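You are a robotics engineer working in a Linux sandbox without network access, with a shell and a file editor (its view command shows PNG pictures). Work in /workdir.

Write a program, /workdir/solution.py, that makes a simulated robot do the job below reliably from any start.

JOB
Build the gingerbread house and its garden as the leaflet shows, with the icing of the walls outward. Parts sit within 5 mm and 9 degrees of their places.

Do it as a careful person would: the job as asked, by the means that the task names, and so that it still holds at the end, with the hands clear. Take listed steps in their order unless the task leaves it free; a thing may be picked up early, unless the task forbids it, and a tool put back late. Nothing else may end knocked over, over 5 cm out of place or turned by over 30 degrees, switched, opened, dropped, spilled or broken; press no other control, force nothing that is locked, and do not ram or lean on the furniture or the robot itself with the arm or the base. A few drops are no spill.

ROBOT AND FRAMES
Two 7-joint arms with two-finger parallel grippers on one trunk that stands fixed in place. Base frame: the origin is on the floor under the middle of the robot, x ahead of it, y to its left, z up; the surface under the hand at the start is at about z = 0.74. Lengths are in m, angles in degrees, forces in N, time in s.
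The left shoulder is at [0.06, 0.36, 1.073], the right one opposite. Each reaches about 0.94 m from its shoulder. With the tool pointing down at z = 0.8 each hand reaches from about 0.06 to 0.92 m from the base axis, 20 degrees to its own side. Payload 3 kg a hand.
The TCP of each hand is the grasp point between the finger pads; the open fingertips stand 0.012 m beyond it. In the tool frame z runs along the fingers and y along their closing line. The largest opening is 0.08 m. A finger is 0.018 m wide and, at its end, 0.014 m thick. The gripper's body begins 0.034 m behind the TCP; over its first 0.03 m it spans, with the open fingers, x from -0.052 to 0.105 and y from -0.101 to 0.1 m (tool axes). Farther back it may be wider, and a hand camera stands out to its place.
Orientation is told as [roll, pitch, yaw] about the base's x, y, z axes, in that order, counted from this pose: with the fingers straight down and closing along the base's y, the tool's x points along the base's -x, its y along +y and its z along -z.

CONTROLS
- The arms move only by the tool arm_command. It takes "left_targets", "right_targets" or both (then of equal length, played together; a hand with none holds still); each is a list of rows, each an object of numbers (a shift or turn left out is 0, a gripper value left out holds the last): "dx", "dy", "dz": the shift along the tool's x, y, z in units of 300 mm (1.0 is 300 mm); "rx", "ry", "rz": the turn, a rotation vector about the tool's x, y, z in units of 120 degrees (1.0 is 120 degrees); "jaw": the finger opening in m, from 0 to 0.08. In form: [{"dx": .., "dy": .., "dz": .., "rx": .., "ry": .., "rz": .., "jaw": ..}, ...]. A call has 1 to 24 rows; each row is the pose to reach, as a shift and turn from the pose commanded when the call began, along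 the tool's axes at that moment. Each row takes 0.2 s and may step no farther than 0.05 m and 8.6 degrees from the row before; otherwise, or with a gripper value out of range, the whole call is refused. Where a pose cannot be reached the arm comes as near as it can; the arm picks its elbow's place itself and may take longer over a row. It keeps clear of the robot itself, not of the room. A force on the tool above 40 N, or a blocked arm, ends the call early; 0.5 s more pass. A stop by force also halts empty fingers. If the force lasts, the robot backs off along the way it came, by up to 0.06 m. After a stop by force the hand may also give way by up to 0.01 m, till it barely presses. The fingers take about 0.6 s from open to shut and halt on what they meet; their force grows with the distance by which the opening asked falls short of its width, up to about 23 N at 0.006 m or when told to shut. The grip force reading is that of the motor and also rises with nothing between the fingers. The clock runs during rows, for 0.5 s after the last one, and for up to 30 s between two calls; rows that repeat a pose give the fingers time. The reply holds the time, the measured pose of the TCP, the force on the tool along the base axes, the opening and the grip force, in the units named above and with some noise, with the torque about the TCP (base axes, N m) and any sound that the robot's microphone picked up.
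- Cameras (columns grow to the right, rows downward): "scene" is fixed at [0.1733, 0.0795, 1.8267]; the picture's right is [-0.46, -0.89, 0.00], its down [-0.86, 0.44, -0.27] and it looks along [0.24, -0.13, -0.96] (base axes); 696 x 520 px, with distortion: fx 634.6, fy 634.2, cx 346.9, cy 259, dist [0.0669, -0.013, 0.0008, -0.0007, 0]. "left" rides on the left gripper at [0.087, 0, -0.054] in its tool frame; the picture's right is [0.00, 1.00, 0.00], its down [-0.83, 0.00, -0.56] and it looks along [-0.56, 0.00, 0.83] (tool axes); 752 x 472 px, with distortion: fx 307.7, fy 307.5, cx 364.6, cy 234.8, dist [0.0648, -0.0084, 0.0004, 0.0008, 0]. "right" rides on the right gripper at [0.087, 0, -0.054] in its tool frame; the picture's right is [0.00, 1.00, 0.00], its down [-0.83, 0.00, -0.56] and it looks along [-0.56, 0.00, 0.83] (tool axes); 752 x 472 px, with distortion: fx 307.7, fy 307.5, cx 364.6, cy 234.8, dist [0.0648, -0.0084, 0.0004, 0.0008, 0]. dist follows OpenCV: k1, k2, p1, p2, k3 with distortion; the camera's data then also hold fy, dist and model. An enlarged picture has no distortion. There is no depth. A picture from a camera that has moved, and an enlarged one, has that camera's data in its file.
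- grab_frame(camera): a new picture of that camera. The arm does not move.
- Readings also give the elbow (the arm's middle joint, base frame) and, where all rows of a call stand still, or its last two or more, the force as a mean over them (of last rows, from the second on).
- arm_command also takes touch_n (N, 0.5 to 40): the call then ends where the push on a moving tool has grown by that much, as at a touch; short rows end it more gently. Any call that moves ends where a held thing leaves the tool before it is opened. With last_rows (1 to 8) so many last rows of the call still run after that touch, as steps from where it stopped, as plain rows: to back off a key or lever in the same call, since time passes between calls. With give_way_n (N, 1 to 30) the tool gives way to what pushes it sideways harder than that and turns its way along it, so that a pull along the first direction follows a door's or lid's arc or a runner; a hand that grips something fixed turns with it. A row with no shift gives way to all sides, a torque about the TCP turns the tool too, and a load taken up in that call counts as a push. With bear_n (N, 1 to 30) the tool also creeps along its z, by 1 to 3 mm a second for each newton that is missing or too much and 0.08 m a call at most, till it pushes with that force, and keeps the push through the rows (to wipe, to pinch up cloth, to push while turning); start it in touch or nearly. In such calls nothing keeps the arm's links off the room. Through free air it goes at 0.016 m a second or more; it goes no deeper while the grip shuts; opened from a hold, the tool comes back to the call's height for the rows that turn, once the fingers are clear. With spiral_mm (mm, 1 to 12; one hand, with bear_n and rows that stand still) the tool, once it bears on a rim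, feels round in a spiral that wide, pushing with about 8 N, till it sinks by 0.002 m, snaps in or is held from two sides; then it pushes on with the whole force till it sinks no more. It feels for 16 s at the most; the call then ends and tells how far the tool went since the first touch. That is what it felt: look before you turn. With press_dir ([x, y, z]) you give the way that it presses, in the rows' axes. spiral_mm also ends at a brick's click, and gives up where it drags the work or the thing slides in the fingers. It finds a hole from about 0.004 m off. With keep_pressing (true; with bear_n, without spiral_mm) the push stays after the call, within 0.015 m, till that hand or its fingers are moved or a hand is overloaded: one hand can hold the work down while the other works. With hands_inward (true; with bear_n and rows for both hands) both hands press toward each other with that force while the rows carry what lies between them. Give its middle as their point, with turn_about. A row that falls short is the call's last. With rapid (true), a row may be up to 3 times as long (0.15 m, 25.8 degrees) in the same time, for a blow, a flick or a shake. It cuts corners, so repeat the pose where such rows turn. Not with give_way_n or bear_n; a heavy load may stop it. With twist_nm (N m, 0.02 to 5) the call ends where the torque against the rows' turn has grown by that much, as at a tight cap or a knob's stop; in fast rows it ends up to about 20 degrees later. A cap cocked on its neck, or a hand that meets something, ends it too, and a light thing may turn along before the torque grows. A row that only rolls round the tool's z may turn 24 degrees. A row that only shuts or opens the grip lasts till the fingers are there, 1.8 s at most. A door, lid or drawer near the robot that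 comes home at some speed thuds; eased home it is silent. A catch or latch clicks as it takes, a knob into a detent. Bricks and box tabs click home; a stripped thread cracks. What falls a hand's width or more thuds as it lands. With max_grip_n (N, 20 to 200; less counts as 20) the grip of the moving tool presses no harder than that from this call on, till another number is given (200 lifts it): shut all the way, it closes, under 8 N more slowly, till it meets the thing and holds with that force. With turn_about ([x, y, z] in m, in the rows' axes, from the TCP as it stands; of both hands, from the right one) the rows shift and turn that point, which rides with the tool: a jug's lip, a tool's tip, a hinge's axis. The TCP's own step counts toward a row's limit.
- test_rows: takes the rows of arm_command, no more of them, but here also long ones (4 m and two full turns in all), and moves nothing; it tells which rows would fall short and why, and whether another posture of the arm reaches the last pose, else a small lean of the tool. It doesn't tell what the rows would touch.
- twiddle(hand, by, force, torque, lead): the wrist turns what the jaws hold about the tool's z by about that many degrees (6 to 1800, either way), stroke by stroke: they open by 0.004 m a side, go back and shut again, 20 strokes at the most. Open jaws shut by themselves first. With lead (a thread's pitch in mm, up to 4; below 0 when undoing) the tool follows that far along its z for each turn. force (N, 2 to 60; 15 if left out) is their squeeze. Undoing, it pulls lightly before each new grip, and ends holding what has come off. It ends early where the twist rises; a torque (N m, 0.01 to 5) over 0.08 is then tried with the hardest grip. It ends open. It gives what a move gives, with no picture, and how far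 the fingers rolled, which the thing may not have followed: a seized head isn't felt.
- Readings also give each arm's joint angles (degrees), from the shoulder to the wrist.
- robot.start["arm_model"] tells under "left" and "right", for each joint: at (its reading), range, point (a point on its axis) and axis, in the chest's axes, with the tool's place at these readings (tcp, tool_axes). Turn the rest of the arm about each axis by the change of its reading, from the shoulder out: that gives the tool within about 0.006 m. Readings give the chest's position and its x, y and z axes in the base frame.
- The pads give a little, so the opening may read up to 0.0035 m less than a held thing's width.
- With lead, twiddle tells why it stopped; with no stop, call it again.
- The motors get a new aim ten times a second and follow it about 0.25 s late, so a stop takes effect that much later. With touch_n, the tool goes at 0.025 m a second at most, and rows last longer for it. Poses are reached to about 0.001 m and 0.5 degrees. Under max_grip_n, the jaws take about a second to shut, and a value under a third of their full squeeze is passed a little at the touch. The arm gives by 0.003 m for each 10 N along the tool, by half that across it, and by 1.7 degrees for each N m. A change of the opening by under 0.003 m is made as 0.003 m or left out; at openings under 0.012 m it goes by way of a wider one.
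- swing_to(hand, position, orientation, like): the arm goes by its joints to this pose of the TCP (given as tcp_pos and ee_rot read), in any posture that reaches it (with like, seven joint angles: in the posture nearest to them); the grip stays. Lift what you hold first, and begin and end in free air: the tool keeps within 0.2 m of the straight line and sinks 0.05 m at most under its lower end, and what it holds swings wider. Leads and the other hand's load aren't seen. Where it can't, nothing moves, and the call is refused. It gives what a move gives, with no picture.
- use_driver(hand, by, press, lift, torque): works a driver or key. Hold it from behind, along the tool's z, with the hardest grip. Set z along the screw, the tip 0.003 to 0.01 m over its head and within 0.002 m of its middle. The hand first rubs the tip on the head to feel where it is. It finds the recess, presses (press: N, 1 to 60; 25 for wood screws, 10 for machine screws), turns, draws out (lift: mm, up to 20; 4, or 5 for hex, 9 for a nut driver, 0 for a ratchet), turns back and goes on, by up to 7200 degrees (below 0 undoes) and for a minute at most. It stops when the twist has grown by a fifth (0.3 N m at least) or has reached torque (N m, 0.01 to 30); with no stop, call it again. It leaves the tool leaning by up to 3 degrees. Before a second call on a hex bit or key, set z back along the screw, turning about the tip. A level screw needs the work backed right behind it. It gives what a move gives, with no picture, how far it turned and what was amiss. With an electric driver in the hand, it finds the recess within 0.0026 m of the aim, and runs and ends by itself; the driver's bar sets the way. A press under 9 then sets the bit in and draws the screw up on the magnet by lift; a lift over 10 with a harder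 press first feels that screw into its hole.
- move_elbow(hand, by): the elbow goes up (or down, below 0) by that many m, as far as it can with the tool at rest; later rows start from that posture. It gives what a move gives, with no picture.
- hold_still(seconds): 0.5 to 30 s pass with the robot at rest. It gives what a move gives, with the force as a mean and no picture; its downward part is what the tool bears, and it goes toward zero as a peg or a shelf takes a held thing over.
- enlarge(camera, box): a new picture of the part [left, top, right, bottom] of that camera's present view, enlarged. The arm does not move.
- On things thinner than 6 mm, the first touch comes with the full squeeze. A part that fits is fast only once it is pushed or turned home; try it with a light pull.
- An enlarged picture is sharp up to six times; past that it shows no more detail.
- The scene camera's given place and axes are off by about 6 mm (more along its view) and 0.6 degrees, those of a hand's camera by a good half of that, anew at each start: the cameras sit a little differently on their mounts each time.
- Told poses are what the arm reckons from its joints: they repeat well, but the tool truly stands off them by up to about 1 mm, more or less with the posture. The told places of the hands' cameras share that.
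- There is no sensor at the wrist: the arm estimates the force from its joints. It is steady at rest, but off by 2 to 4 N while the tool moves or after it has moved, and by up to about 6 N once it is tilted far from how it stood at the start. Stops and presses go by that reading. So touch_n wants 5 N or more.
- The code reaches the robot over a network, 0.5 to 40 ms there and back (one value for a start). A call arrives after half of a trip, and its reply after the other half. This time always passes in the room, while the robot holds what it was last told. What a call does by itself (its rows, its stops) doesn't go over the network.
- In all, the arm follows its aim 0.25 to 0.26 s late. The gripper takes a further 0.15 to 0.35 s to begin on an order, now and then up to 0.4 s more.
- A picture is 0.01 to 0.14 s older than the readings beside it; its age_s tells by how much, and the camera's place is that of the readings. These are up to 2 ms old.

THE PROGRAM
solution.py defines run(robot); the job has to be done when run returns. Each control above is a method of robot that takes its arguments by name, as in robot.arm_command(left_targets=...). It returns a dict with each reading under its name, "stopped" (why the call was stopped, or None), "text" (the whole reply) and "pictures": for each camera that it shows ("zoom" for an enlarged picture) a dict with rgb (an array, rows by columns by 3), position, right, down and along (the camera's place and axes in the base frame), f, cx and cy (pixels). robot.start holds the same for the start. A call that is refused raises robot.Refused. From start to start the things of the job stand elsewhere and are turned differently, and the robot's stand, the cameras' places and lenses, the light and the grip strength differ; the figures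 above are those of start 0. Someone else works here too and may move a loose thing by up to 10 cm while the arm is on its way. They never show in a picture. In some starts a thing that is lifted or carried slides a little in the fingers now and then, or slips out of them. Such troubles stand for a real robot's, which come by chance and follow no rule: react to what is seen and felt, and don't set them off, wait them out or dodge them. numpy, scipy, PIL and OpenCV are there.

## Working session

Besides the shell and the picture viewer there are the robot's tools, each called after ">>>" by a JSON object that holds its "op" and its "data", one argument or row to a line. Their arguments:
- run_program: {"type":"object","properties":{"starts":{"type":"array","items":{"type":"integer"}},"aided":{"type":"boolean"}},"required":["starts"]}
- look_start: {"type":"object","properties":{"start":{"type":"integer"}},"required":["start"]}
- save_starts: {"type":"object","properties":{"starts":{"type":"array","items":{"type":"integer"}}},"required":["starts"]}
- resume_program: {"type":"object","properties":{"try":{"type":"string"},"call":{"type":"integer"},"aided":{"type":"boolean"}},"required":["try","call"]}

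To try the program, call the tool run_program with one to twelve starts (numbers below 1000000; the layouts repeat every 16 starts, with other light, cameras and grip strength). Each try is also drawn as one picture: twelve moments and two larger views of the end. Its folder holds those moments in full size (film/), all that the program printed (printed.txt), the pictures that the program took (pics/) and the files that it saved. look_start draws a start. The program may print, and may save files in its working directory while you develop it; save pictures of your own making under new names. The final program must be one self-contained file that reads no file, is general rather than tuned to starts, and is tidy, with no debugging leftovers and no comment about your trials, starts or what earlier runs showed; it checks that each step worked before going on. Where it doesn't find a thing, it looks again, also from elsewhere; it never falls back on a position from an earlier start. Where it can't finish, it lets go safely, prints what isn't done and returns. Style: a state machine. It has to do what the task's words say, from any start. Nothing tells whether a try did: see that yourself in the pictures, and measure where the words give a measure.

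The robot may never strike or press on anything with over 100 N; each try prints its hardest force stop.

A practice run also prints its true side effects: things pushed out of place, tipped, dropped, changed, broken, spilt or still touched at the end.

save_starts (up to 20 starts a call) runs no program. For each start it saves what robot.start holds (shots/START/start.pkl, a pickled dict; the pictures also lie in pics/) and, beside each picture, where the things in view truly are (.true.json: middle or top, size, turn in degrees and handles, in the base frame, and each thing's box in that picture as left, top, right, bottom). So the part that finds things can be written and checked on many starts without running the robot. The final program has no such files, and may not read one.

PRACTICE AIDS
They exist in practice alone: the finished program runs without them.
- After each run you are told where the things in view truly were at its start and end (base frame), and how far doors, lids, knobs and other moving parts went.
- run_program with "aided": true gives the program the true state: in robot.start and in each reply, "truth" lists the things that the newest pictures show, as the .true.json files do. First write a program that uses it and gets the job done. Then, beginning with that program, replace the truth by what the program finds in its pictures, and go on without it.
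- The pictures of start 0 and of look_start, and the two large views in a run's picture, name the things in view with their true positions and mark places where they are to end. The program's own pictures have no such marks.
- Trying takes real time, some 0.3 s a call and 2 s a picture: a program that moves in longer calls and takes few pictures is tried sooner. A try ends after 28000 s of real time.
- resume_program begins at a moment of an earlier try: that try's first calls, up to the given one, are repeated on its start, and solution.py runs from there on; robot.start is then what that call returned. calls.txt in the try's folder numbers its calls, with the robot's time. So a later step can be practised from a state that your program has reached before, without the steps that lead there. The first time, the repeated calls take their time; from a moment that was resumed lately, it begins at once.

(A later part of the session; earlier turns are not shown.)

```bash
cd /workdir/dev/src; cat 40_parts.py 50_arm.py
```

```text
# ---------------------------------------------------------------------------------------- parts

Hold = namedtuple("Hold", "tool width cost")
Kind = namedtuple("Kind", "name shape holds spins depth drops rests")
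Step = namedtuple("Step", "kind goal entry_turn", defaults=(0,))


def distance_to(bodies, points):
    """How far the points stay from the bodies, at the least; below zero where they reach into them."""
    return min((moved(inverse(body.pose), points) @ planes[:, :3].T + planes[:, 3]).max(1).min()
               for body in bodies for planes in body.shape.planes)


def hand_bodies(tool, opening):
    return [Body(PALM, tool)] + [Body(FINGER, tool @ side @ frame((0, opening / 2, 0))) for side in (np.eye(4), HALF_TURN)]


def holds(shape, width, places, tilts=(0,), plane=np.eye(4), contact=None):
    """Poses of the tool in the part's frame, closing along the y of the plane.

    Places are (x, z, cost) in that plane.  With a line of contact, a hold costs more the less of it the pads cover.
    """
    found = []
    for (x, z, cost), tilt, side in itertools.product(places, tilts, (np.eye(4), HALF_TURN)):
        tool = plane @ frame((x, 0, z), ry=tilt) @ DOWN @ side
        covered = 12.0
        if contact is not None:
            line = moved(inverse(tool) @ plane, np.linspace(*contact, 21))
            covered = ((np.abs(line[:, 0]) < 8.5) & (np.abs(line[:, 2] - 2.5) < 9)).mean() * norm(line[0] - line[-1])
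        palm, *fingers = hand_bodies(tool, width + 5)
        if covered > 3.5 and distance_to([palm], shape.skin) > 5 and distance_to(fingers, shape.skin) > 1:
            found.append(Hold(tool, width, cost + 2.5 * ramp(covered, 10, 3)))
    return found


def both_ways(shape, width, places, tilts, plane, contact=None):
    """Like holds, and the same mirrored in x."""
    return [hold for sign in (1, -1) for hold in holds(
        shape, width, [(sign * x, z, cost) for x, z, cost in places], [sign * tilt for tilt in tilts], plane, contact)]


def gumdrop_kind(name, shape):
    axis = ((0, 0, 1), (0, 0, 16))
    grips = (holds(shape, 17.5, [(x, z, x / 8) for x in (0, 4) for z in (15, 18, 21)], (0,), contact=axis)
             + holds(shape, 17.5, [(x, z, x / 20) for x in (0, 4, 7) for z in (15, 18, 21)], (20, 30, 36, 42, 48), contact=axis)
             + holds(shape, 17.5, [(7, z, 0.3) for z in (9, 12)], (42, 48, 60, 90, 135), contact=axis)
             + holds(shape, 17.5, [(0, 2, 0.5), (4, 2, 1)], (135, 180), contact=axis)
             + holds(shape, 20, [(x, 6, 1) for x in (0, 4)], plane=frame((0, 0, 10), rx=90)))
    return Kind(name, shape, grips, shape.spins, 8, ((1.5, 0), (3.5, 0.3), (5.5, 1.5)),
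                (frame(), frame((0, 0, 9), ry=91.8), frame((0, 0, 20), ry=180)))


ONE_WAY = np.eye(4)[None]
ACROSS = frame(rz=90)
SLOT_DROPS = ((1.5, 0), (5, 0.3), (8, 0.8))
LYING_PLATE = (frame((0, 0, 4), rx=90), frame((0, 0, 4), rx=-90))


def plate_kind(name, shape, heights, tilts=(0,), spins=ONE_WAY, depth=13, drops=SLOT_DROPS):
    places = [(0, z, 0.4 * rank) for rank, z in enumerate(heights)]
    return Kind(name, shape, holds(shape, 8, places, tilts), spins, depth, drops, LYING_PLATE)


FRONT_GABLE = plate_kind("front gable", GABLE, (70, 76), (0, 15, -15))
BACK_GABLE = FRONT_GABLE._replace(name="back gable")
SIDE_WALL = plate_kind("side wall", WALL, (44, 48, 52))
TREE_FOOT = plate_kind("lower tree half", LOWER_TREE, (38, 42, 48), (0, 15, -15), LOWER_TREE.spins)
TREE_TOP = plate_kind("upper tree half", UPPER_TREE, (62, 65, 68, 71, 74), (0, 15, -15), UPPER_TREE.spins, 33,
                      ((5, 0), (9, 0.2), (13, 0.4), (17, 0.8), (21, 1.5)))
FENCE_PANEL = plate_kind("fence", FENCE, (18, 22, 26, 29, 32), (0, 15, -15, 30, -30, 45, -45))
ROOF_PANEL = Kind("roof panel", ROOF,
                  holds(ROOF, 20, [(0, 22, 0)]) + holds(ROOF, 20, [(0, 22, 1)], plane=ACROSS)
                  + holds(ROOF, 20, [(0, 24, 1.2)], (18, -18, 35, -35)),
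                  ROOF.spins, 0, ((1.0, 0),), (frame(),))
SUGAR_STICK = Kind("sugar stick", STICK,
                   holds(STICK, 14, [(x, z, cost + abs(z) / 25) for x, cost in ((6, 0), (7.5, 0.6), (9, 2))
                                     for z in (0, -20, 20, -40, 40)], (90,)),
                   STICK.spins, 0, ((2.0, 0), (3.2, 0.5), (4.5, 1.5)), (frame((0, 0, 7), ry=90),))
CANDY_CANE = Kind("candy cane", CANE,
                  holds(CANE, 9.8, [(4, 48, 0), (6, 53, 0.3), (8, 58, 0.8)], (0, 15, -15, 30, -30))
                  + both_ways(CANE, 33.8, [(0, 47, 0.5)], (10, 20, 30), frame((12, 0, 0), rz=90))
                  + both_ways(CANE, 33.8, [(8.5, 44, 2), (11.5, 45, 3)], (45, 90), frame((12, 0, 0), rz=90)),
                  ONE_WAY, 14, SLOT_DROPS, (frame((0, 0, 4.9), rx=90), frame((0, 0, 4.9), rx=-90)))
LOLLY = Kind("lollipop", LOLLIPOP,
             holds(LOLLIPOP, 10, [(0, 3, 0), (4, 4, 0.3), (-4, 4, 0.3)], (0, 20, -20, 35, -35, 50, -50, 65, -65, 80, -80))
             + both_ways(LOLLIPOP, 29.3, [(0, 0, 0), (9, 0, 0), (11.7, 1, 0), (11.7, 2.5, 0)], (40, 50, 60, 90), ACROSS,
                         ((-5, 0, 0), (5, 0, 0)))
             + both_ways(LOLLIPOP, 4.6, [(9, z, 2) for z in (-27, -38)], (90,), ACROSS),
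             LOLLIPOP.spins, 14, SLOT_DROPS, (frame((0, 0, 5), rx=90), frame((0, 0, 15), ry=77.7)))
RED_DROP = gumdrop_kind("red gumdrop", RED_GUMDROP)
GREEN_DROP = gumdrop_kind("green gumdrop", GREEN_GUMDROP)

# The steps of the leaflet, in the base's frame: x to the right as seen from the garden, y to the back.
# The icing of a plate is on its -y face.  A side wall comes down askew, since it only just fits between the gables.
STEPS = [Step(FRONT_GABLE, frame((0, -16, 0))), Step(BACK_GABLE, frame((0, 76, 0), rz=180)),
         Step(SIDE_WALL, frame((42, 30, 0), rz=90), 28), Step(SIDE_WALL, frame((-42, 30, 0), rz=-90), 28),
         Step(ROOF_PANEL, frame((-28.2, 30, 75.7), ry=-35)), Step(ROOF_PANEL, frame((28.2, 30, 75.7), ry=35)),
         Step(SUGAR_STICK, frame((0, 30, 104.5), rx=90)),
         Step(TREE_FOOT, frame((108, 44, 0))), Step(TREE_FOOT, frame((-108, 44, 0))),
         Step(TREE_TOP, frame((108, 44, 0), rz=90)), Step(TREE_TOP, frame((-108, 44, 0), rz=90)),
         Step(LOLLY, frame((-116, -38, 46))),
         Step(CANDY_CANE, frame((-62, -52, 0), rz=180)), Step(CANDY_CANE, frame((62, -52, 0))),
         Step(RED_DROP, frame((-21, -52, -8))), Step(GREEN_DROP, frame((21, -52, -8))),
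         Step(GREEN_DROP, frame((-21, -90, -8))), Step(RED_DROP, frame((21, -90, -8))),
         Step(FENCE_PANEL, frame((98, -90, 0))), Step(FENCE_PANEL, frame((-98, -90, 0)))]

# Where the kit keeps its parts, in the frames of the rack and of the board.  Parts with no place lie loose.
RACK_PARTS = [(FRONT_GABLE, frame((42, 55, 0))), (BACK_GABLE, frame((-42, 110, 0))),
              (TREE_TOP, frame((70, 110, -14))), (TREE_TOP, frame((-70, 55, -14)))]
RACK_PARTS += [(kind, frame((x, y, 0))) for kind, y in ((SIDE_WALL, 0), (TREE_FOOT, -55), (FENCE_PANEL, -110))
               for x in (53, -53)]
BOARD_PARTS = [(CANDY_CANE, frame((-80, -65.5, 0), ry=3)), (CANDY_CANE, frame((56, -65.5, 0), ry=3)),
               (ROOF_PANEL, None), (ROOF_PANEL, None), (SUGAR_STICK, None), (LOLLY, frame((0, -65.5, 46))),
               (RED_DROP, None), (RED_DROP, None), (GREEN_DROP, None), (GREEN_DROP, None)]


class Part(Body):
    """A part of the kit: where it is believed to be, the slab that it stands in and the step that it has done."""

    def __init__(self, kind, slab, pose):
        super().__init__(kind.shape, pose)
        self.kind, self.slab, self.step, self.detours = kind, slab, None, 0

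    @property
    def marks(self):
        return moved(self.pose, self.shape.core)


def refine(kind, pose, views, scene, floor):
    """The best fit of a loose part near a pose; where the part could rest flat on the ground, that is preferred."""
    shape = kind.shape
    best = fit(Body(shape, pose), views, scene)
    centre, tried = moved(best.pose, shape.centre), []
    reach = 181 if shape.radius < 20 else 25
    options = [frame(rz=yaw) @ rest for rest in kind.rests for yaw in range(0, 360, 5)]
    scores = [(best.quality - 0.04, best)]
    for rest in sorted(options, key=lambda option: difference(shape, option, best.pose)[1]):
        if difference(shape, rest, best.pose)[1] < reach and all(difference(shape, rest, old)[1] > 40 for old in tried):
            tried.append(rest)
            middle = moved(rest, shape.centre)
            rest = shifted(rest, np.r_[centre[:2] - middle[:2], floor(centre[None])[0]])
            if abs(rest[2, 3] - tried[-1][2, 3] + middle[2] - centre[2]) < 7:
                found = fit(Body(shape, rest), views, scene, (5, 5, 0.6, 0.3, 0.3, 25), (4, 3, 2, 1.5),
                            frame(moved(rest, shape.centre)))
                scores.append((found.quality - 0.03 * (rest[2, 2] < -0.9), found))
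    return max(scores, key=lambda pair: pair[0])[1]


# ----------------------------------------------------------------------------------------- arms

class Setback(Exception):
    """A step did not go as planned."""


class Chain:
    """The joints of an arm: where they put the tool, and which of their angles put it at a pose."""

    EASE = np.array([0, 10, 0, 110, 0, 65, -45.0])
    GIVE = np.array([100, 80, 80, 80, 110, 90, 170.0])
    SEEDS = np.array([(q3 / -2, 15, q3, 110, q5, 65, q7) for q3, q5 in ((0, 0), (50, -70), (-50, 70), (30, 70), (-30, -70))
                      for q7 in (-160, -45, 70)])

    def __init__(self, model, chest):
        self.zero = np.array(model["at"])
        self.low, self.high = np.array(model["range"]).T
        self.axes = unit(np.array(model["axis"])) @ chest[:3, :3].T
        self.points = moved(chest, 1000 * np.array(model["point"]))
        self.tool = chest @ told_pose(model["tcp"], model["tool_axes"])
        self.crosses = np.cross(np.eye(3), self.axes[:, None])

    def forward(self, joints):
        """The tool's poses, and the points and axes of the joints, for rows of joint angles."""
        turns = np.radians(joints - self.zero)[..., None, None]
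        turns = np.eye(3) + np.sin(turns) * self.crosses + (1 - np.cos(turns)) * (self.crosses @ self.crosses)
        pose, points, axes = np.tile(np.eye(4), (len(joints), 1, 1)), [], []
        for k in range(7):
            points.append(pose[:, :3, :3] @ self.points[k] + pose[:, :3, 3])
            axes.append(pose[:, :3, :3] @ self.axes[k])
            pose[:, :3, :3] = pose[:, :3, :3] @ turns[:, k]
            pose[:, :3, 3] = points[k] - pose[:, :3, :3] @ self.points[k]
        return pose @ self.tool, np.stack(points, 1), np.stack(axes, 1)

    def strain(self, joints):
        """How awkward each posture is."""
        room = np.minimum(joints - self.low, self.high - joints)
        return (((joints - self.EASE) / self.GIVE) ** 2 + 3 * ramp(room, 28, 0) ** 2).sum(-1)

    def solve(self, goal, joints, relax):
        """Steers rows of joint angles to the pose, easing their strain if told to; also tells which got there."""
        for left in range(30 if relax else 10, -1, -1):
            pose, points, axes = self.forward(joints)
            slopes = np.concatenate([np.cross(axes, pose[:, None, :3, 3] - points) / 300, axes], 2)
            miss = np.c_[(goal[:3, 3] - pose[:, :3, 3]) / 300,
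                         Rotation.from_matrix(goal[:3, :3] @ pose[:, :3, :3].transpose(0, 2, 1)).as_rotvec()]
            square = slopes.transpose(0, 2, 1) @ slopes
            drift = np.zeros_like(joints)
            if relax and left > 4:
                nudge = np.eye(7) * 0.5
                drift = np.clip(6 * (self.strain(joints[:, None] - nudge) - self.strain(joints[:, None] + nudge)), -0.2, 0.2)
            step = np.linalg.solve(square + 0.002 * np.eye(6), miss[..., None] - slopes.transpose(0, 2, 1) @ drift[..., None])
            step = np.degrees((slopes @ step)[..., 0] + drift)
            joints = np.clip(joints + step / np.maximum(np.abs(step).max(1, keepdims=True) / 25, 1), self.low + 3, self.high - 3)
        return joints, (norm(miss) < 0.004) & (np.linalg.eigvalsh(square)[:, 0] > 0.07 ** 2)

    def follow(self, joints, goal):
        """The posture that an arm would come to on a straight way to the goal, or None."""
        joints, reached = self.solve(goal, joints[None], False)
        return joints[0] if reached[0] else None

    def spheres(self, joints):
        """Balls that hold the arm from the elbow to the flange, as centres for each posture, and radii."""
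        pose, points, _ = self.forward(joints)
        elbow, wrist = points[:, 3], points[:, 4]
        centres = [elbow + share * (wrist - elbow) for share in (0, 0.25, 0.5, 0.75, 1)]
        centres = np.concatenate([np.stack(centres, 1), moved(pose, [(0, 0, -215), (0, 0, -150)])], 1)
        return centres, np.array([95, 95, 80, 75, 72, 62, 60.0])


def told_pose(position, axes):
    pose = frame(1000 * np.array(position))
    pose[:3, :3] = Rotation.from_matrix(np.array(axes).T).as_matrix()
    return pose


class Rig:
    """The robot, its latest readings and its two arms."""

    def __init__(self, robot):
        self.robot, self.readings = robot, robot.start
        self.arms = [Arm(self, "left"), Arm(self, "right")]

    def call(self, control, **arguments):
        try:
            reply = getattr(self.robot, control)(**arguments)
        except self.robot.Refused as refusal:
            raise Setback(f"{control} was refused: {refusal}") from refusal
        if "left_tcp_pos" in reply:
            self.readings = reply
        return reply


class Arm:
    """One arm with its gripper and its camera.  Its load is the part that it holds, at the pose held in the tool's frame."""

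    def __init__(self, rig, name):
        self.rig, self.name, self.side = rig, name, 1 if name == "left" else -1
        start = rig.readings
        self.chain = Chain(start["arm_model"][name], told_pose(start["chest position"], start["chest axes"]))
        self.picture = start["pictures"][name]
        self.shift, self.gain = np.zeros(3), np.ones(3)
        self.load, self.held, self.pinched = None, None, 0.0
        self.mount = inverse(self.tool) @ told_pose(self.picture["position"],
                                                    [self.picture[axis] for axis in ("right", "down", "along")])

    def reading(self, name):
        return np.array(self.rig.readings[f"{self.name}_{name}"], float)

    @property
    def tool(self):
        return frame(1000 * self.reading("tcp_pos") + self.shift, *self.reading("ee_rot")) @ DOWN

    @property
    def joints(self):
        return self.reading("joint angles")

    @property
    def opening(self):
        return 1000 * float(self.reading("grip_width"))

    @property
    def squeeze(self):
        return float(self.reading("gripper_force"))

    @property
    def other(self):
        return self.rig.arms[self.side > 0]

    def command(self, rows, **options):
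        return self.rig.call("arm_command", **{f"{self.name}_targets": rows}, **options)["stopped"]

    def grip(self, opening):
        self.command([{"jaw": float(np.clip(opening, 0, 80)) / 1000}] * 3, max_grip_n=20)

    def pinch(self, width):
        """Closes on a thing of this width just firmly enough to carry it, since most of the parts are soft."""
        self.grip(width - 3.7)
        if self.squeeze < 4:
            self.grip(width - 6.7)
        self.pinched = self.opening

    @property
    def gripping(self):
        return self.squeeze > 1.5 and self.opening > self.pinched - 2.5

    def rows(self, goal, pace, lead=None):
        """The rows of a straight move to the goal; with a lead, the first row goes to that pose."""
        first, last = np.zeros(6) if lead is None else offset(self.tool, lead), offset(self.tool, goal)
        count = int(np.ceil(max(norm((last - first)[:3]) / pace, norm((last - first)[3:]) / 6, 1)))
        steps = np.linspace(first, last, count + 1)[lead is None:] / (300, 300, 300, 120, 120, 120)
        return [dict(zip(("dx", "dy", "dz", "rx", "ry", "rz"), step.tolist())) for step in steps]

    def glide(self, goal, pace=20.0, touch=None, lead=None):
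        """Moves straight to the goal, by pace in each row.  Returns whether it got there without a stop."""
        for _ in range(8):
            rows = self.rows(goal, pace, lead)
            if self.command(rows[:24], **({"touch_n": touch} if touch else {})):
                return False
            if len(rows) <= 24:
                break
            lead = None
        miss = offset(self.tool, goal)
        return norm(miss[:3]) < 5 and norm(miss[3:]) < 3

    def move(self, goal, pace=20.0, touch=None):
        """Like glide, where the way should be free."""
        if not self.glide(goal, pace, touch):
            raise Setback(f"the {self.name} hand was held up")

    def swing(self, goal, joints):
        turn = Rotation.from_matrix((goal @ DOWN)[:3, :3]).as_euler("xyz", degrees=True)
        reply = self.rig.call("swing_to", hand=self.name, position=((goal[:3, 3] - self.shift) / 1000).tolist(),
                              orientation=turn.tolist(), like=joints.tolist())
        if reply["stopped"]:
            raise Setback(f"the {self.name} arm was stopped: {reply['stopped']}")

    def camera(self, tool):
        """The camera as it would stand with the tool at a pose."""
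        return Camera(self.picture, tool @ self.mount,
                      hand_bodies(tool, self.opening) + hand_bodies(self.other.tool, self.other.opening))

    def look(self, point=None, radius=None):
        """Takes a picture; with a point, an enlarged one that shows the given radius round it."""
        self.rig.call("hold_still", seconds=0.5)
        camera, picture = self.camera(self.tool), None
        if point is not None:
            half = max(radius * camera.focus[0] / norm(point - camera.origin), camera.size[1] / 8)
            half = half * camera.size / camera.size[1]
            if half[1] < camera.size[1] / 2.6:
                middle = np.clip(camera.project(point)[0], half, camera.size - half)
                window = np.r_[middle - half, middle + half].astype(int).tolist()
                picture = self.rig.call("enlarge", camera=self.name, box=window)["pictures"]["zoom"]
        picture = picture or self.rig.call("grab_frame", camera=self.name)["pictures"][self.name]
        return View(picture, camera.pose, camera.hands, self.gain)
```

```bash
cd /workdir/dev/src; cat 60_plan.py
```

```text
# ------------------------------------------------------------------------------------- planning

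class Relief:
    """The height of the scene over each square millimetre.  A hand clear of it is also clear on its way up."""

    CORNER, SIZE = np.array([100, -850]), (1700, 950)
    MARGINS = (0.6, 1, 2, 3, 5, 8, 24)

    def __init__(self, bodies, table):
        height = np.full(self.SIZE, table, np.float32)
        for body in bodies:
            for corners, planes in zip(body.shape.pieces, body.shape.planes):
                corners = moved(body.pose, corners)[:, :2] - self.CORNER
                (x0, y0), (x1, y1) = np.clip([corners.min(0), corners.max(0) + 2], 0, self.SIZE[::-1]).astype(int)
                x, y = np.meshgrid(np.arange(x0, x1) + self.CORNER[0], np.arange(y0, y1) + self.CORNER[1])
                enter, leave = crossing(planes, moved(inverse(body.pose), np.stack([x, y, 0 * x], -1)), body.pose[2, :3])
                height[y0:y1, x0:x1] = np.maximum(height[y0:y1, x0:x1], np.where(enter < leave, leave, 0))
        self.levels, grown = [], 0
        for margin in self.MARGINS:
            for _ in range(grown, int(margin)):
                grown += 1
                height = cv2.dilate(height, cv2.getStructuringElement(cv2.MORPH_RECT if grown % 2 == 0 else cv2.MORPH_CROSS, (3, 3)))
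            self.levels.append(height.ravel())

    def clearance(self, points, most=8):
        """For each set of points, the margin by which it stands clear; below zero where it does not."""
        cells = np.clip(points[..., :2] - self.CORNER + 0.5, 0, np.subtract(self.SIZE[::-1], 1)).astype(int)
        cells = cells[..., 1] * self.SIZE[1] + cells[..., 0]
        return np.max([np.minimum((points[..., 2] - level[cells]).min(-1), margin)
                       for margin, level in zip(self.MARGINS, self.levels) if margin <= most], 0)

    def hand_clearance(self, tools, opening):
        """The same for a hand at each of some poses; its body needs more room than its fingers."""
        fingers = np.vstack([moved(body.pose, FINGER.skin) for body in hand_bodies(np.eye(4), opening)[1:]])
        room = self.clearance(moved(tools, np.vstack([fingers[::6], PALM.corners])), 0.6)
        free = room > 0
        if free.any():
            room[free] = np.minimum(self.clearance(moved(tools[free], fingers)),
                                    self.clearance(moved(tools[free], PALM.skin)) * 1.25 - 2)
        return room


def tightness(room):
    """The cost of passing things at this distance."""
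    return np.where(room >= 0.9, 6 / np.maximum(room, 0.9) - 0.75, np.inf)


def backed_off(tool, distance=18.0):
    """The tool drawn back from a grip, as steeply as the open fingers allow."""
    closing = tool[..., :3, 1]
    return shifted(tool, distance * unit(UP - closing * closing[..., 2:]))


# The room left between the part and each open finger, how far the tool stands off the part's middle, and the cost.
# A loose part in a tight place may be gripped off its middle: the fingers nudge it there.
GAPS = ((7, 0, 0), (4, 0, 0.4), (2.5, 0, 1.2))
NUDGES = ((4, 2.8, 1.8), (4, -2.8, 1.8), (3, 4, 3.5), (3, -4, 3.5))

Stance = namedtuple("Stance", "cost tool gap drop joints")
Plan = namedtuple("Plan", "cost arm hold pick target")


class Planner:
    """Chooses postures, grips, ways and viewpoints for an arm among the things of a scene."""

    BALL = unit(np.vstack([turned([(1, 0), (0.8, -0.6), (0.4, -0.9)], 8), -UP]))
    HAND = np.array([(0, -65, -70), (0, 0, -70), (0, 65, -70), (85, 0, -65), (0, 0, 0), (0, 0, 55.0)])
    LIFTS = (0, 35, 70, 110, 160, 220, 290)
    WAYPOINTS = ((430, 330, 1130, 0), (350, 540, 1120, 20), (480, 150, 1120, -45), (480, 300, 1080, 80), (420, 300, 1100, -100))

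    def __init__(self, arm, relief):
        self.arm, self.chain, self.relief, self.known = arm, arm.chain, relief, {}
        self.others = None

    def hand_points(self):
        """Points on the hand and on what it holds, in the tool's frame."""
        load = [Body(self.arm.load.shape, self.arm.held)] if self.arm.load else []
        return np.vstack([moved(body.pose, body.shape.skin[::2]) for body in hand_bodies(np.eye(4), self.arm.opening) + load])

    def outline(self, chain, joints):
        """The balls of an arm and of its hand."""
        centres, radii = chain.spheres(joints)
        return (np.concatenate([centres, moved(chain.forward(joints)[0], self.HAND)], 1),
                np.r_[radii, 55, 55, 55, 35, 55, 55])

    def slack(self, joints, of_other=False):
        """By how much the arm in each posture keeps farther than it must off the scene, the trunk and the other arm."""
        centres, radii = self.outline(self.chain, joints)
        points = (centres[:, :7, None] + radii[:7, None, None] * self.BALL).reshape(len(joints), -1, 3)
        slacks = [self.relief.clearance(points) - 8, (norm(centres[..., :2]) - radii - 130).min(1),
                  (centres[:, 4:, 0] - radii[4:] - 110).min(1)]
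        if of_other:
            other = self.arm.other
            others, sizes = self.outline(other.chain, other.joints[None] if self.others is None else self.others)
            slacks.append((norm(centres[:, None, :, None] - others[:, None]) - radii[:, None] - sizes - 25).min((1, 2, 3)))
        return np.minimum(np.array(slacks).T, 0)

    def posture(self, tool, lift=0.0, of_other=False):
        """The cost and the joint angles of the best posture for the pose from which the tool can also rise, or None."""
        joints, reached = self.chain.solve(tool, np.vstack([self.chain.SEEDS, self.arm.joints]), True)
        joints = joints[reached & ~self.slack(joints, of_other).any(1)]
        costs = self.chain.strain(joints) + norm(joints - self.arm.joints) / 400
        for k in np.argsort(costs)[:4]:
            above = self.chain.follow(joints[k], raised(tool, lift)) if lift else joints[k]
            if above is not None:
                return costs[k] + max(self.chain.strain(above) - self.chain.strain(joints[k]), 0), joints[k]
        return None

    def stances(self, tools, width, drops, gaps, turn=None):
        """The best way to stand at each of these poses of the tool with the fingers open, the cheapest first."""
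        tools = tools[(tools[:, 2, 2] < -0.35) & (np.abs(tools[:, 2, 1]) < 0.62)]
        highest = moved(raised(tools, drops[-1][0]), PALM.skin[::9])
        tools = tools[self.relief.clearance(highest, 0.6) > 0]
        least, best = np.full(len(tools), np.inf), {}
        for (drop, drop_cost), (gap, aside, gap_cost) in itertools.product(drops, gaps):
            index = np.flatnonzero(least > drop_cost + gap_cost)
            if not index.size:
                continue
            poses = tools[index] @ frame((0, aside, 0))
            room = self.relief.hand_clearance(raised(poses, drop), width + 2 * gap)
            askew = (np.abs(poses[:, 2, 1]) > 0.08) & (room > 0)
            if askew.any():
                room[askew] = np.minimum(room[askew], self.relief.hand_clearance(
                    backed_off(raised(poses[askew], drop)), width + 2 * gap))
            if turn is not None:
                room = np.minimum(room, self.relief.hand_clearance(turn @ poses, width))
            for k, pose, cost in zip(index, poses, tightness(room) + drop_cost + gap_cost):
                if cost < least[k]:
                    least[k] = cost
                    best[k] = Stance(cost + (angle(pose[:3, 2], -UP) / 50) ** 2, pose, gap, drop, None)
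        return sorted(best.values(), key=lambda stance: stance.cost)

    def best_stance(self, stances, bound=np.inf):
        """The stance that is cheapest with its posture counted, or None."""
        best = None
        for stance in stances:
            if stance.cost >= (best.cost if best else bound):
                break
            key = tuple(np.round(np.r_[stance.tool[:3, :3].ravel() * 12, stance.tool[:3, 3] / 60]))
                self.known[key] = self.posture(raised(stance.tool, stance.drop), 90)
            if self.known[key]:
                cost = stance.cost + 0.5 * self.known[key][0]
                if cost < (best.cost if best else bound):
                    best = stance._replace(cost=cost, joints=self.known[key][1])
        return best

    def pickings(self, part, avoid=()):
        """The holds by which the part can be taken where it is, each with its stances."""
        poses, gaps = levelled(part.kind, part.pose) @ part.kind.spins, GAPS if part.slab else GAPS + NUDGES
        found = [(hold, [stance for stance in self.stances(poses @ hold.tool, hold.width, ((0, 0),), gaps)
                         if all(norm(offset(stance.tool, other) * (1, 1, 1, 0.3, 0.3, 0.3)) > 3 for other in avoid)])
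                 for hold in part.kind.holds]
        return [(hold, stances) for hold, stances in found if stances]

    def placings(self, kind, grip, width, target):
        """The stances for setting down a part that is held with the tool at grip in its frame."""
        tools = levelled(kind, target.pose) @ kind.spins @ grip
        return self.stances(tools, width, target.drops, GAPS, target.entry if target.turn else None)

    def plan(self, kind, pickings, target, bound=np.inf):
        """The cheapest way to bring a part to the target with one of the holds by which it can be taken, or None."""
        options, best = [], None
        for hold, pick in pickings:
            if hold.cost + pick[0].cost < bound and (place := self.placings(kind, hold.tool, hold.width, target)):
                options.append((hold.cost + pick[0].cost + place[0].cost, hold, pick, place))
        for least, hold, pick, place in sorted(options, key=lambda option: option[0]):
            if least >= bound:
                break
            pick = self.best_stance(pick, bound - hold.cost - place[0].cost)
            place = pick and self.best_stance(place, bound - hold.cost - pick.cost)
            if place:
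                bound = hold.cost + pick.cost + place.cost
                best = Plan(bound, self.arm, hold, pick, target)
        return best

    def way(self, origin, goal):
        """From one posture to another: how far to rise first, and the postures before and after the swing; or None."""
        points = self.hand_points()

        def ends(joints):
            tool = self.chain.forward(joints[None])[0][0]
            for lift in self.LIFTS:
                joints = self.chain.follow(joints, raised(tool, lift)) if lift else joints
                if joints is None:
                    return
                if self.relief.clearance(moved(raised(tool, lift), points), 24) >= 18:
                    yield lift, joints

        least = self.slack(origin[None], True) * 1.2
        for (rise, start), (_, end) in sorted(itertools.product(ends(origin), ends(goal)), key=lambda p: p[0][0] + p[1][0]):
            path = np.linspace(start, end, 5 + int(np.abs(end - start).max() / 2.5))
            if ((self.relief.clearance(moved(self.chain.forward(path)[0], points), 24) >= 15).all()
                    and (self.slack(path, True) >= least).all()):
                return rise, start, end
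        return None

    def ways(self, goal):
        """The ways that lead to a posture: the direct one, or two by way of a high pose; none if there is none."""
        if direct := self.way(self.arm.joints, goal):
            return [direct]
        for x, y, z, yaw in self.WAYPOINTS:
            if via := self.posture(frame((x, y * self.arm.side, z), rz=yaw * self.arm.side) @ DOWN, of_other=True):
                if (first := self.way(self.arm.joints, via[1])) and (second := self.way(via[1], goal)):
                    return [first, second]
        return []

    def legs(self, start, end):
        """The postures at which to break a swing so that the tool keeps near straight lines."""
        places = self.chain.forward(np.linspace(start, end, 9))[0][:, :3, 3]
        bow = norm(places - np.linspace(places[0], places[-1], 9)).max()
        if bow < 110 and places[:, 2].min() > places[[0, -1], 2].min() - 25 and np.abs(end - start).max() < 130:
            return [end]
        return self.legs(start, (start + end) / 2) + self.legs((start + end) / 2, end)

    def travel(self, goal, ways):
        """Brings the tool to the goal: up, across by swings of the joints, and down."""
        for rise, start, end in ways:
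            if rise:
                self.arm.move(raised(self.arm.tool, rise))
            for posture in self.legs(start, end):
                self.arm.swing(self.chain.forward(posture[None])[0][0], posture)
        if norm(offset(self.arm.tool, goal)) > 6:
            self.arm.move(goal, 5.0, touch=12)

    def go(self, tool):
        """Travels to a pose in the best posture for it.  Returns whether there was a way."""
        posture = self.posture(tool, of_other=True)
        return bool(posture) and self.visit([(tool, posture[1])])

    def visit(self, stops):
        """Travels to the first of some poses with postures to which there is a way.  Returns whether there was one."""
        for tool, joints in stops[:5]:
            if ways := self.ways(joints):
                self.travel(tool, ways)
                return True
        return False

    def aimed(self, point, distance, yaw, slant):
        """The tool's pose at which its camera looks at the point, from a slant off the vertical."""
        tool = frame(ry=angle(self.arm.mount[:3, 2], UP) - slant, rz=yaw) @ DOWN
        camera = tool @ self.arm.mount
        return shifted(tool, point - distance * camera[:3, 2] - camera[:3, 3])

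    def viewpoints(self, point, distances, slants, worth, yaws=range(0, 360, 30)):
        """Reachable poses for a look at the point, with their postures, the best first by what each camera is worth."""
        tools = np.array([self.aimed(point, *choice) for choice in itertools.product(distances, yaws, slants)])
        tools = tools[self.relief.clearance(moved(tools, self.hand_points()), 24) >= 20]
        costs = [norm(tool[:3, 3] - point) / 250 - worth(self.arm.camera(tool)) for tool in tools]
        found = []
        for k in np.argsort(costs):
            if len(found) > 2 and costs[k] > found[0][0]:
                break
            if posture := self.posture(tools[k], of_other=True):
                found = sorted(found + [(costs[k] + 0.25 * posture[0], tools[k], posture[1])], key=lambda entry: entry[0])
        return [entry[1:] for entry in found]


def levelled(kind, pose):
    """The pose; of a round part, the one of its equal poses in which its y axis lies level."""
    if len(kind.spins) <= 2 or abs(pose[2, 2]) > 0.99:
        return pose
    return pose @ frame(rz=heading(pose[2, :2]))


class Target:
    """Where to set a part down: its pose, the slab that takes it, how deep it goes in and how high it may be let go."""

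    def __init__(self, pose, slab=None, depth=0, drops=((0.8, 0), (2, 1)), turn=0):
        self.pose, self.slab, self.depth, self.drops, self.turn = pose, slab, depth, drops, turn

    @property
    def entry(self):
        """The motion that lifts the part from its place to where it is turned straight on its way down."""
        middle = frame(self.pose[:3, 3])
        return raised(middle @ frame(rz=self.turn), self.depth + 12) @ inverse(middle)
```

```bash
cd /workdir/dev/src; cat 65_world.py
```

```text
# ---------------------------------------------------------------------------------------- world

class World:
    """What is believed about the things on the table, and the looks that keep the belief true."""

    TABLE = ((150, 950), (-750, 750))
    OVERLOOKS = ((480, 240, 1120), (400, 300, 1200), (560, 200, 1180))
    GAUGE_VIEWS = ((0, 0), (45, 39), (-45, 44), (-135, 34), (-90, 4), (-90, 35), (90, 30))
    STANDING = (1.5, 1.5, 0.5, 1.5, 1.0, 1.5)

    def __init__(self, rig):
        self.rig, self.arms = rig, rig.arms
        self.base, self.rack, self.board = self.slabs = [Body(BASE), Body(RACK), Body(BOARD)]
        self.parts, self.leaflets, self.table = [], [], 740.0

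    def scene(self, *without):
        return [body for body in self.slabs + self.parts if body.pose is not None and body not in without]

    def waiting(self):
        """The parts that are in sight and not yet built in."""
        return [part for part in self.scene(*self.slabs) if part.step is None]

    def floor(self, points):
        return ground(points, self.slabs, self.table)

    def relief(self, *without, extra=()):
        beside = [] if self.rack.pose is None else [Body(NEIGHBOURS, self.rack.pose)]
        return Relief([*self.scene(*without), *self.leaflets, *beside, *extra], self.table)

    def planner(self, arm):
        return Planner(arm, self.relief(arm.load))

    def nearest_arms(self, point):
        return self.arms if point[1] > self.base.centre[1] else self.arms[::-1]

    def shift(self, slab, pose):
        """Believes the slab to be at the pose, with all that stands in it."""
        for part in self.scene(*self.slabs):
            if part.slab is slab:
                part.pose = pose @ inverse(slab.pose) @ part.pose
        slab.pose = pose

    def park(self, arm):
        """Takes the arm out of the way, up and to its own side; the other one first if that is the only way."""
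        for mover in (arm, arm.other, arm):
            rest = frame((350, 540 * mover.side, 1120), rz=20 * mover.side) @ DOWN
            if (norm(offset(mover.tool, rest)) < 20 or self.planner(mover).go(rest)) and mover is arm:
                return
        raise Setback(f"no free way for the {arm.name} arm")

    def bring(self, arm, tool, joints):
        """Travels with an arm, after taking the other one away if it stands in the way."""
        planner = self.planner(arm)
        if planner.slack(joints[None], True).any() or not planner.way(arm.joints, joints):
            self.park(arm.other)
        if not planner.visit([(tool, joints)]):
            raise Setback(f"no free way for the {arm.name} arm")

    def overlook(self):
        """Finds the base, the rack and the board from high above, and returns the views."""
        views = []
        for x, y, z in self.OVERLOOKS:
            for arm in self.arms:
                self.planner(arm).go(frame((x, y * arm.side, z), ry=20) @ DOWN)
            views += [arm.look() for arm in self.arms]
            base = match_template(views, WHITE, self.table + BASE_HEIGHT, slab_template(BASE), self.TABLE, 4, range(0, 360, 3))
            trays = match_template(views, WOOD | GINGER, self.table + TRAY_HEIGHT, slab_template(RACK), self.TABLE, 4,
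                                   range(-180, 0, 3), 2)
            found = base + sorted(trays, key=lambda peak: -peak[1][1, 3])
            if min(score for score, _ in found) > 0.3:
                for slab, (_, pose) in zip(self.slabs, found):
                    self.shift(slab, fit(Body(slab.shape, pose), views, [], SLIDING, (12, 6, 4)).pose)
                return views
        raise Setback("the base, the rack and the board were not all found")

    def gauge(self, arm):
        """Views of the empty base from several sides, each with the base's fit in it."""
        shots, planner = [], self.planner(arm)
        for yaw, slant in self.GAUGE_VIEWS:
            tool = planner.aimed(self.base.pose[:3, 3], 270, yaw * arm.side, slant)
            if len(shots) < 5 and planner.go(tool):
                view = arm.look()
                found = fit(self.base, [view], [], (10, 10, 8, 0.7, 0.7, 3), (12, 6, 3))
                found = fit(Body(BASE, found.pose), [view], [], FREE, (2, 1.5))
                if found.quality > 0.4:
                    shots.append((view, found))
        if len(shots) < 3:
            raise Setback(f"the {arm.name} camera did not see the base well")
        return shots

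    def survey(self):
        """Finds the slabs, calibrates the cameras on the base and then finds the leaflets and the parts."""
        self.parts = []
        views = dict(zip(self.overlook(), itertools.cycle(self.arms)))
        back = moved(self.base.pose, BASE.corners)[:, 0].max()
        self.leaflets = [Body(LEAFLET, frame((back + 20, y, self.table), rz=-90)) for y in (-460, 0, 460)]
        shots = []
        for arm in self.arms[::-1]:
            self.park(arm.other)
            shots += [(arm, view, found) for view, found in self.gauge(arm)]
        mounts, shifts, self.base.pose = calibrate([(self.arms.index(arm), view.pose, found) for arm, view, found in shots],
                                                   self.base.pose)
        views.update({view: arm for arm, view, _ in shots})
        for arm, mount, shift in zip(self.arms, mounts, shifts):
            whites = [view.tint(moved(found.pose, BASE.core * (1, 1, 0))) for by, view, found in shots if by is arm]
            gain = 1 / np.median(whites, 0)
            arm.mount, arm.shift, arm.gain = arm.mount @ mount, arm.shift + shift, arm.gain * gain
            for view in (view for view, by in views.items() if by is arm):
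                view.pose, view.rgb, view.maps = shifted(view.pose @ mount, shift), view.rgb * np.float32(gain), {}
        peaks = match_template(list(views), WHITE, self.table, leaflet_template, ((back - 40, 1000), (-700, 900)), 4,
                               range(-130, -50, 2), 2)
        self.leaflets = [Body(LEAFLET, pose) for score, pose in peaks if score > 0.55] or self.leaflets
        for slab, kit in ((self.rack, RACK_PARTS), (self.board, BOARD_PARTS)):
            self.parts += [Part(kind, None if home is None else slab, None if home is None else slab.pose @ home)
                           for kind, home in kit]
        self.sweep(self.rack, self.parts[:len(RACK_PARTS)])
        self.sweep(self.board, self.parts[len(RACK_PARTS):])

    def sweep(self, slab, parts, aside=(0, 0, 0)):
        """Looks over a slab, or beside it, from three sides, and finds the parts anew."""
        middle = slab.pose[:3, 3] + (-20, 25 * (slab is self.board), 0) + aside
        views = self.views_of(middle + box((-120, 0, 120), (-150, 0, 150), (25,)), self.scene(), 3, (320,), (5, 30), None)
        found = fit(slab, views, self.scene(slab), SLIDING, (10, 5, 3))
        if found.quality > 0.3:
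            self.shift(slab, found.pose)
        self.locate(parts, views, middle)

    def locate(self, parts, views, middle):
        """Checks the parts against the views, and searches round the middle for those that are not where they were."""
        for part in parts:
            if part.pose is not None and sum(view.sees(part.marks, self.scene(part), 8).mean() for view in views) > 1.2:
                found = self.fit_part(part, views)
                if found.quality > (0.25 if part.slab else 0.5):
                    part.pose = found.pose
                else:
                    part.pose = part.slab = None
        area = np.r_[middle[:2] - 260, self.table + 3], np.r_[middle[:2] + 260, self.table + 80]
        for part in parts * 2:
            if part.pose is None:
                fits = Search(part.shape, views, self.scene(), self.floor).fits(area)
                if fits and fits[0].quality > 0.55:
                    part.pose = fits[0].pose
                    part.pose = self.fit_part(part, views).pose

    def fit_part(self, part, views):
        """The fit of a part near where it is believed to be, standing in its hole or lying loose."""
        if part.slab is None:
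            return refine(part.kind, part.pose, views, self.scene(part), self.floor)
        foot = shifted(part.pose, part.pose[:3, 2] * (part.slab.pose[2, 3] - part.pose[2, 3]))
        spread = self.STANDING if part.shape.colours[0] == GINGER else (1.5, 1.5, 0.7, 2, 2, 20)
        return fit(part, views, self.scene(part), spread, axes=foot)

    def views_of(self, points, scene, count, distances, slants, radius):
        """Views of the points from different sides, by the nearer arm if it can."""
        views, middle = [], points.mean(0)

        def worth(camera):
            apart = min([angle(middle - camera.origin, middle - view.origin) for view in views], default=0)
            return 4 * camera.sees(points, scene, 8).mean() + 2 * ramp(apart, 0, 60)

        for arm in self.nearest_arms(middle):
            self.park(arm.other)
            planner = self.planner(arm)
            while len(views) < count and planner.visit(planner.viewpoints(middle, distances, slants, worth)):
                views.append(arm.look(middle if radius else None, radius))
            if len(views) == count:
                return views
        raise Setback("a place cannot be looked at")

    def study(self, part, count=2):
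        """Close views of a part from different sides."""
        return self.views_of(part.marks, self.scene(part), count, (210, 270), (15, 35, 50), part.shape.radius + 25)

    def anchor(self, view, point):
        """Corrects the view's pose by the base as it shows round a point, and returns the correction."""
        found = fit(self.base, [view], self.scene(self.base), (1, 1, 0.7, 0.03, 0.03, 0.15), (3, 2, 1.5), frame(point))
        correction = self.base.pose @ inverse(found.pose)
        view.pose = correction @ view.pose
        return correction

    def track_base(self, views):
        """Follows the base if it was pushed a little.  Returns whether the views show it at all."""
        found = fit(self.base, views, self.scene(self.base), (5, 5, 0.7, 0.03, 0.03, 1.5), (8, 4, 2, 1.5))
        change = offset(self.base.pose, found.pose)
        if found.quality > 0.3 and (norm(change[:2]) > 2.5 or abs(change[5]) > 1):
            self.shift(self.base, self.base.pose @ frame((*change[:2], 0), rz=change[5]))
        return found.quality > 0.3


class Strategy:
    """Decides by which arm and grip a part is moved, and where it is laid down in between if one grip will not do."""

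    def __init__(self, world):
        self.world = world

    def goal(self, step):
        base = self.world.base
        return Target(base.pose @ step.goal, base, step.kind.depth, step.kind.drops, step.entry_turn)

    def planners(self, part, relief):
        return [Planner(arm, relief) for arm in self.world.nearest_arms(part.centre)]

    @staticmethod
    def cheapest(planners, kind, pickings, target, bound=np.inf):
        """The best plan of the nearer arm, unless the other has a much better one; or None."""
        plan = planners[0].plan(kind, pickings, target, bound)
        if not plan or plan.cost > 5:
            return planners[1].plan(kind, pickings, target, plan.cost - 1.5 if plan else bound) or plan
        return plan

    def direct(self, part, target, avoid=()):
        """The plan for bringing the part to the target with one grip, or None."""
        planners = self.planners(part, self.world.relief(part))
        return self.cheapest(planners, part.kind, planners[0].pickings(part, avoid), target)

    def shelves(self, part, shun):
        """Poses in which the part could rest on the board, the roomiest spots first; shun is a part to keep away from."""
        board, others = self.world.board, [other for other in self.world.waiting() if other is not part]
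        spots = moved(board.pose, box(range(-90, 91, 15), range(-120, 121, 15), (0,)))
        room = np.full(len(spots), 100.0)
        for other in others:
            tall = other is shun or other.marks[:, 2].max() > board.pose[2, 3] + 35
            room = np.minimum(room, norm(spots[:, None, :2] - other.marks[:, :2]).min(1) - 40 * tall)
        room -= norm(spots - board.centre) / 5
        relief, rests = self.world.relief(part), part.kind.rests[:1]
        for _ in range(4):
            spot = spots[np.argmax(room)]
            room[norm(spots - spot) < 55] = -np.inf
            for rest, yaw in itertools.product(rests, range(0, 360, 45)):
                pose = frame(spot, rz=heading(board.pose[:3, 0]) + yaw) @ shifted(rest, -moved(rest, part.shape.centre) * (1, 1, 0))
                points = moved(pose, part.shape.skin)
                if ((np.abs(moved(inverse(board.pose), points)[:, :2]) < (112, 147)).all()
                        and relief.clearance(points + 9 * UP) >= 8 and (yaw == 0 or abs(rest[2, 2]) < 0.9 or part.shape is ROOF)):
                    yield pose

    def detour(self, part, target, avoid=(), shun=None, bound=np.inf):
        """The plan for laying the part on the board, so that it is easy to bring to the target from there; or None."""
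        planners, best = self.planners(part, self.world.relief(part)), None
        pickings = planners[0].pickings(part, avoid)
        for pose in self.shelves(part, shun) if pickings else ():
            plan = self.cheapest(planners, part.kind, pickings, Target(pose), bound)
            if not plan or (best and best.cost < plan.cost + 0.5 and best.target.pose[0, 3] != pose[0, 3]):
                continue
            onward = planners[0].pickings(Part(part.kind, None, pose))
            onward = self.cheapest(planners, part.kind, onward, target, bound - plan.cost)
            total = plan.cost + (onward.cost if onward else 30)
            if total < bound:
                bound, best = total, plan
        return best

    def within_reach(self, part, *without, extra=()):
        """Whether the part could be gripped, with some things taken away and others added."""
        planners = self.planners(part, self.world.relief(part, *without, extra=extra))
        return any(planner.best_stance(stances, 11 - hold.cost)
                   for hold, stances in planners[0].pickings(part) for planner in planners)

    def obstacle(self, part):
        """The part that has to be moved before this one can be gripped, or None."""
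        near = sorted((other for other in self.world.waiting() if other is not part and other.detours < 2),
                      key=lambda other: norm(other.centre - part.centre))[:4]
        for count in range(1, len(near) + 1):
            for group in itertools.combinations(near, count):
                if self.within_reach(part, *group):
                    return next((other for other in group if self.within_reach(other)), None)
        return None

    def endangered(self, step):
        """A loose part that could no longer be gripped once the step is done, or None."""
        loose = [part for part in self.world.waiting() if not part.slab]
        built = Body(step.kind.shape, self.goal(step).pose)
        for part in loose:
            if (part.kind is not step.kind and not part.detours and norm(part.centre - built.centre) < 220
                    and not self.within_reach(part, *loose, extra=[built]) and self.within_reach(part, *loose)):
                return part
        return None
```

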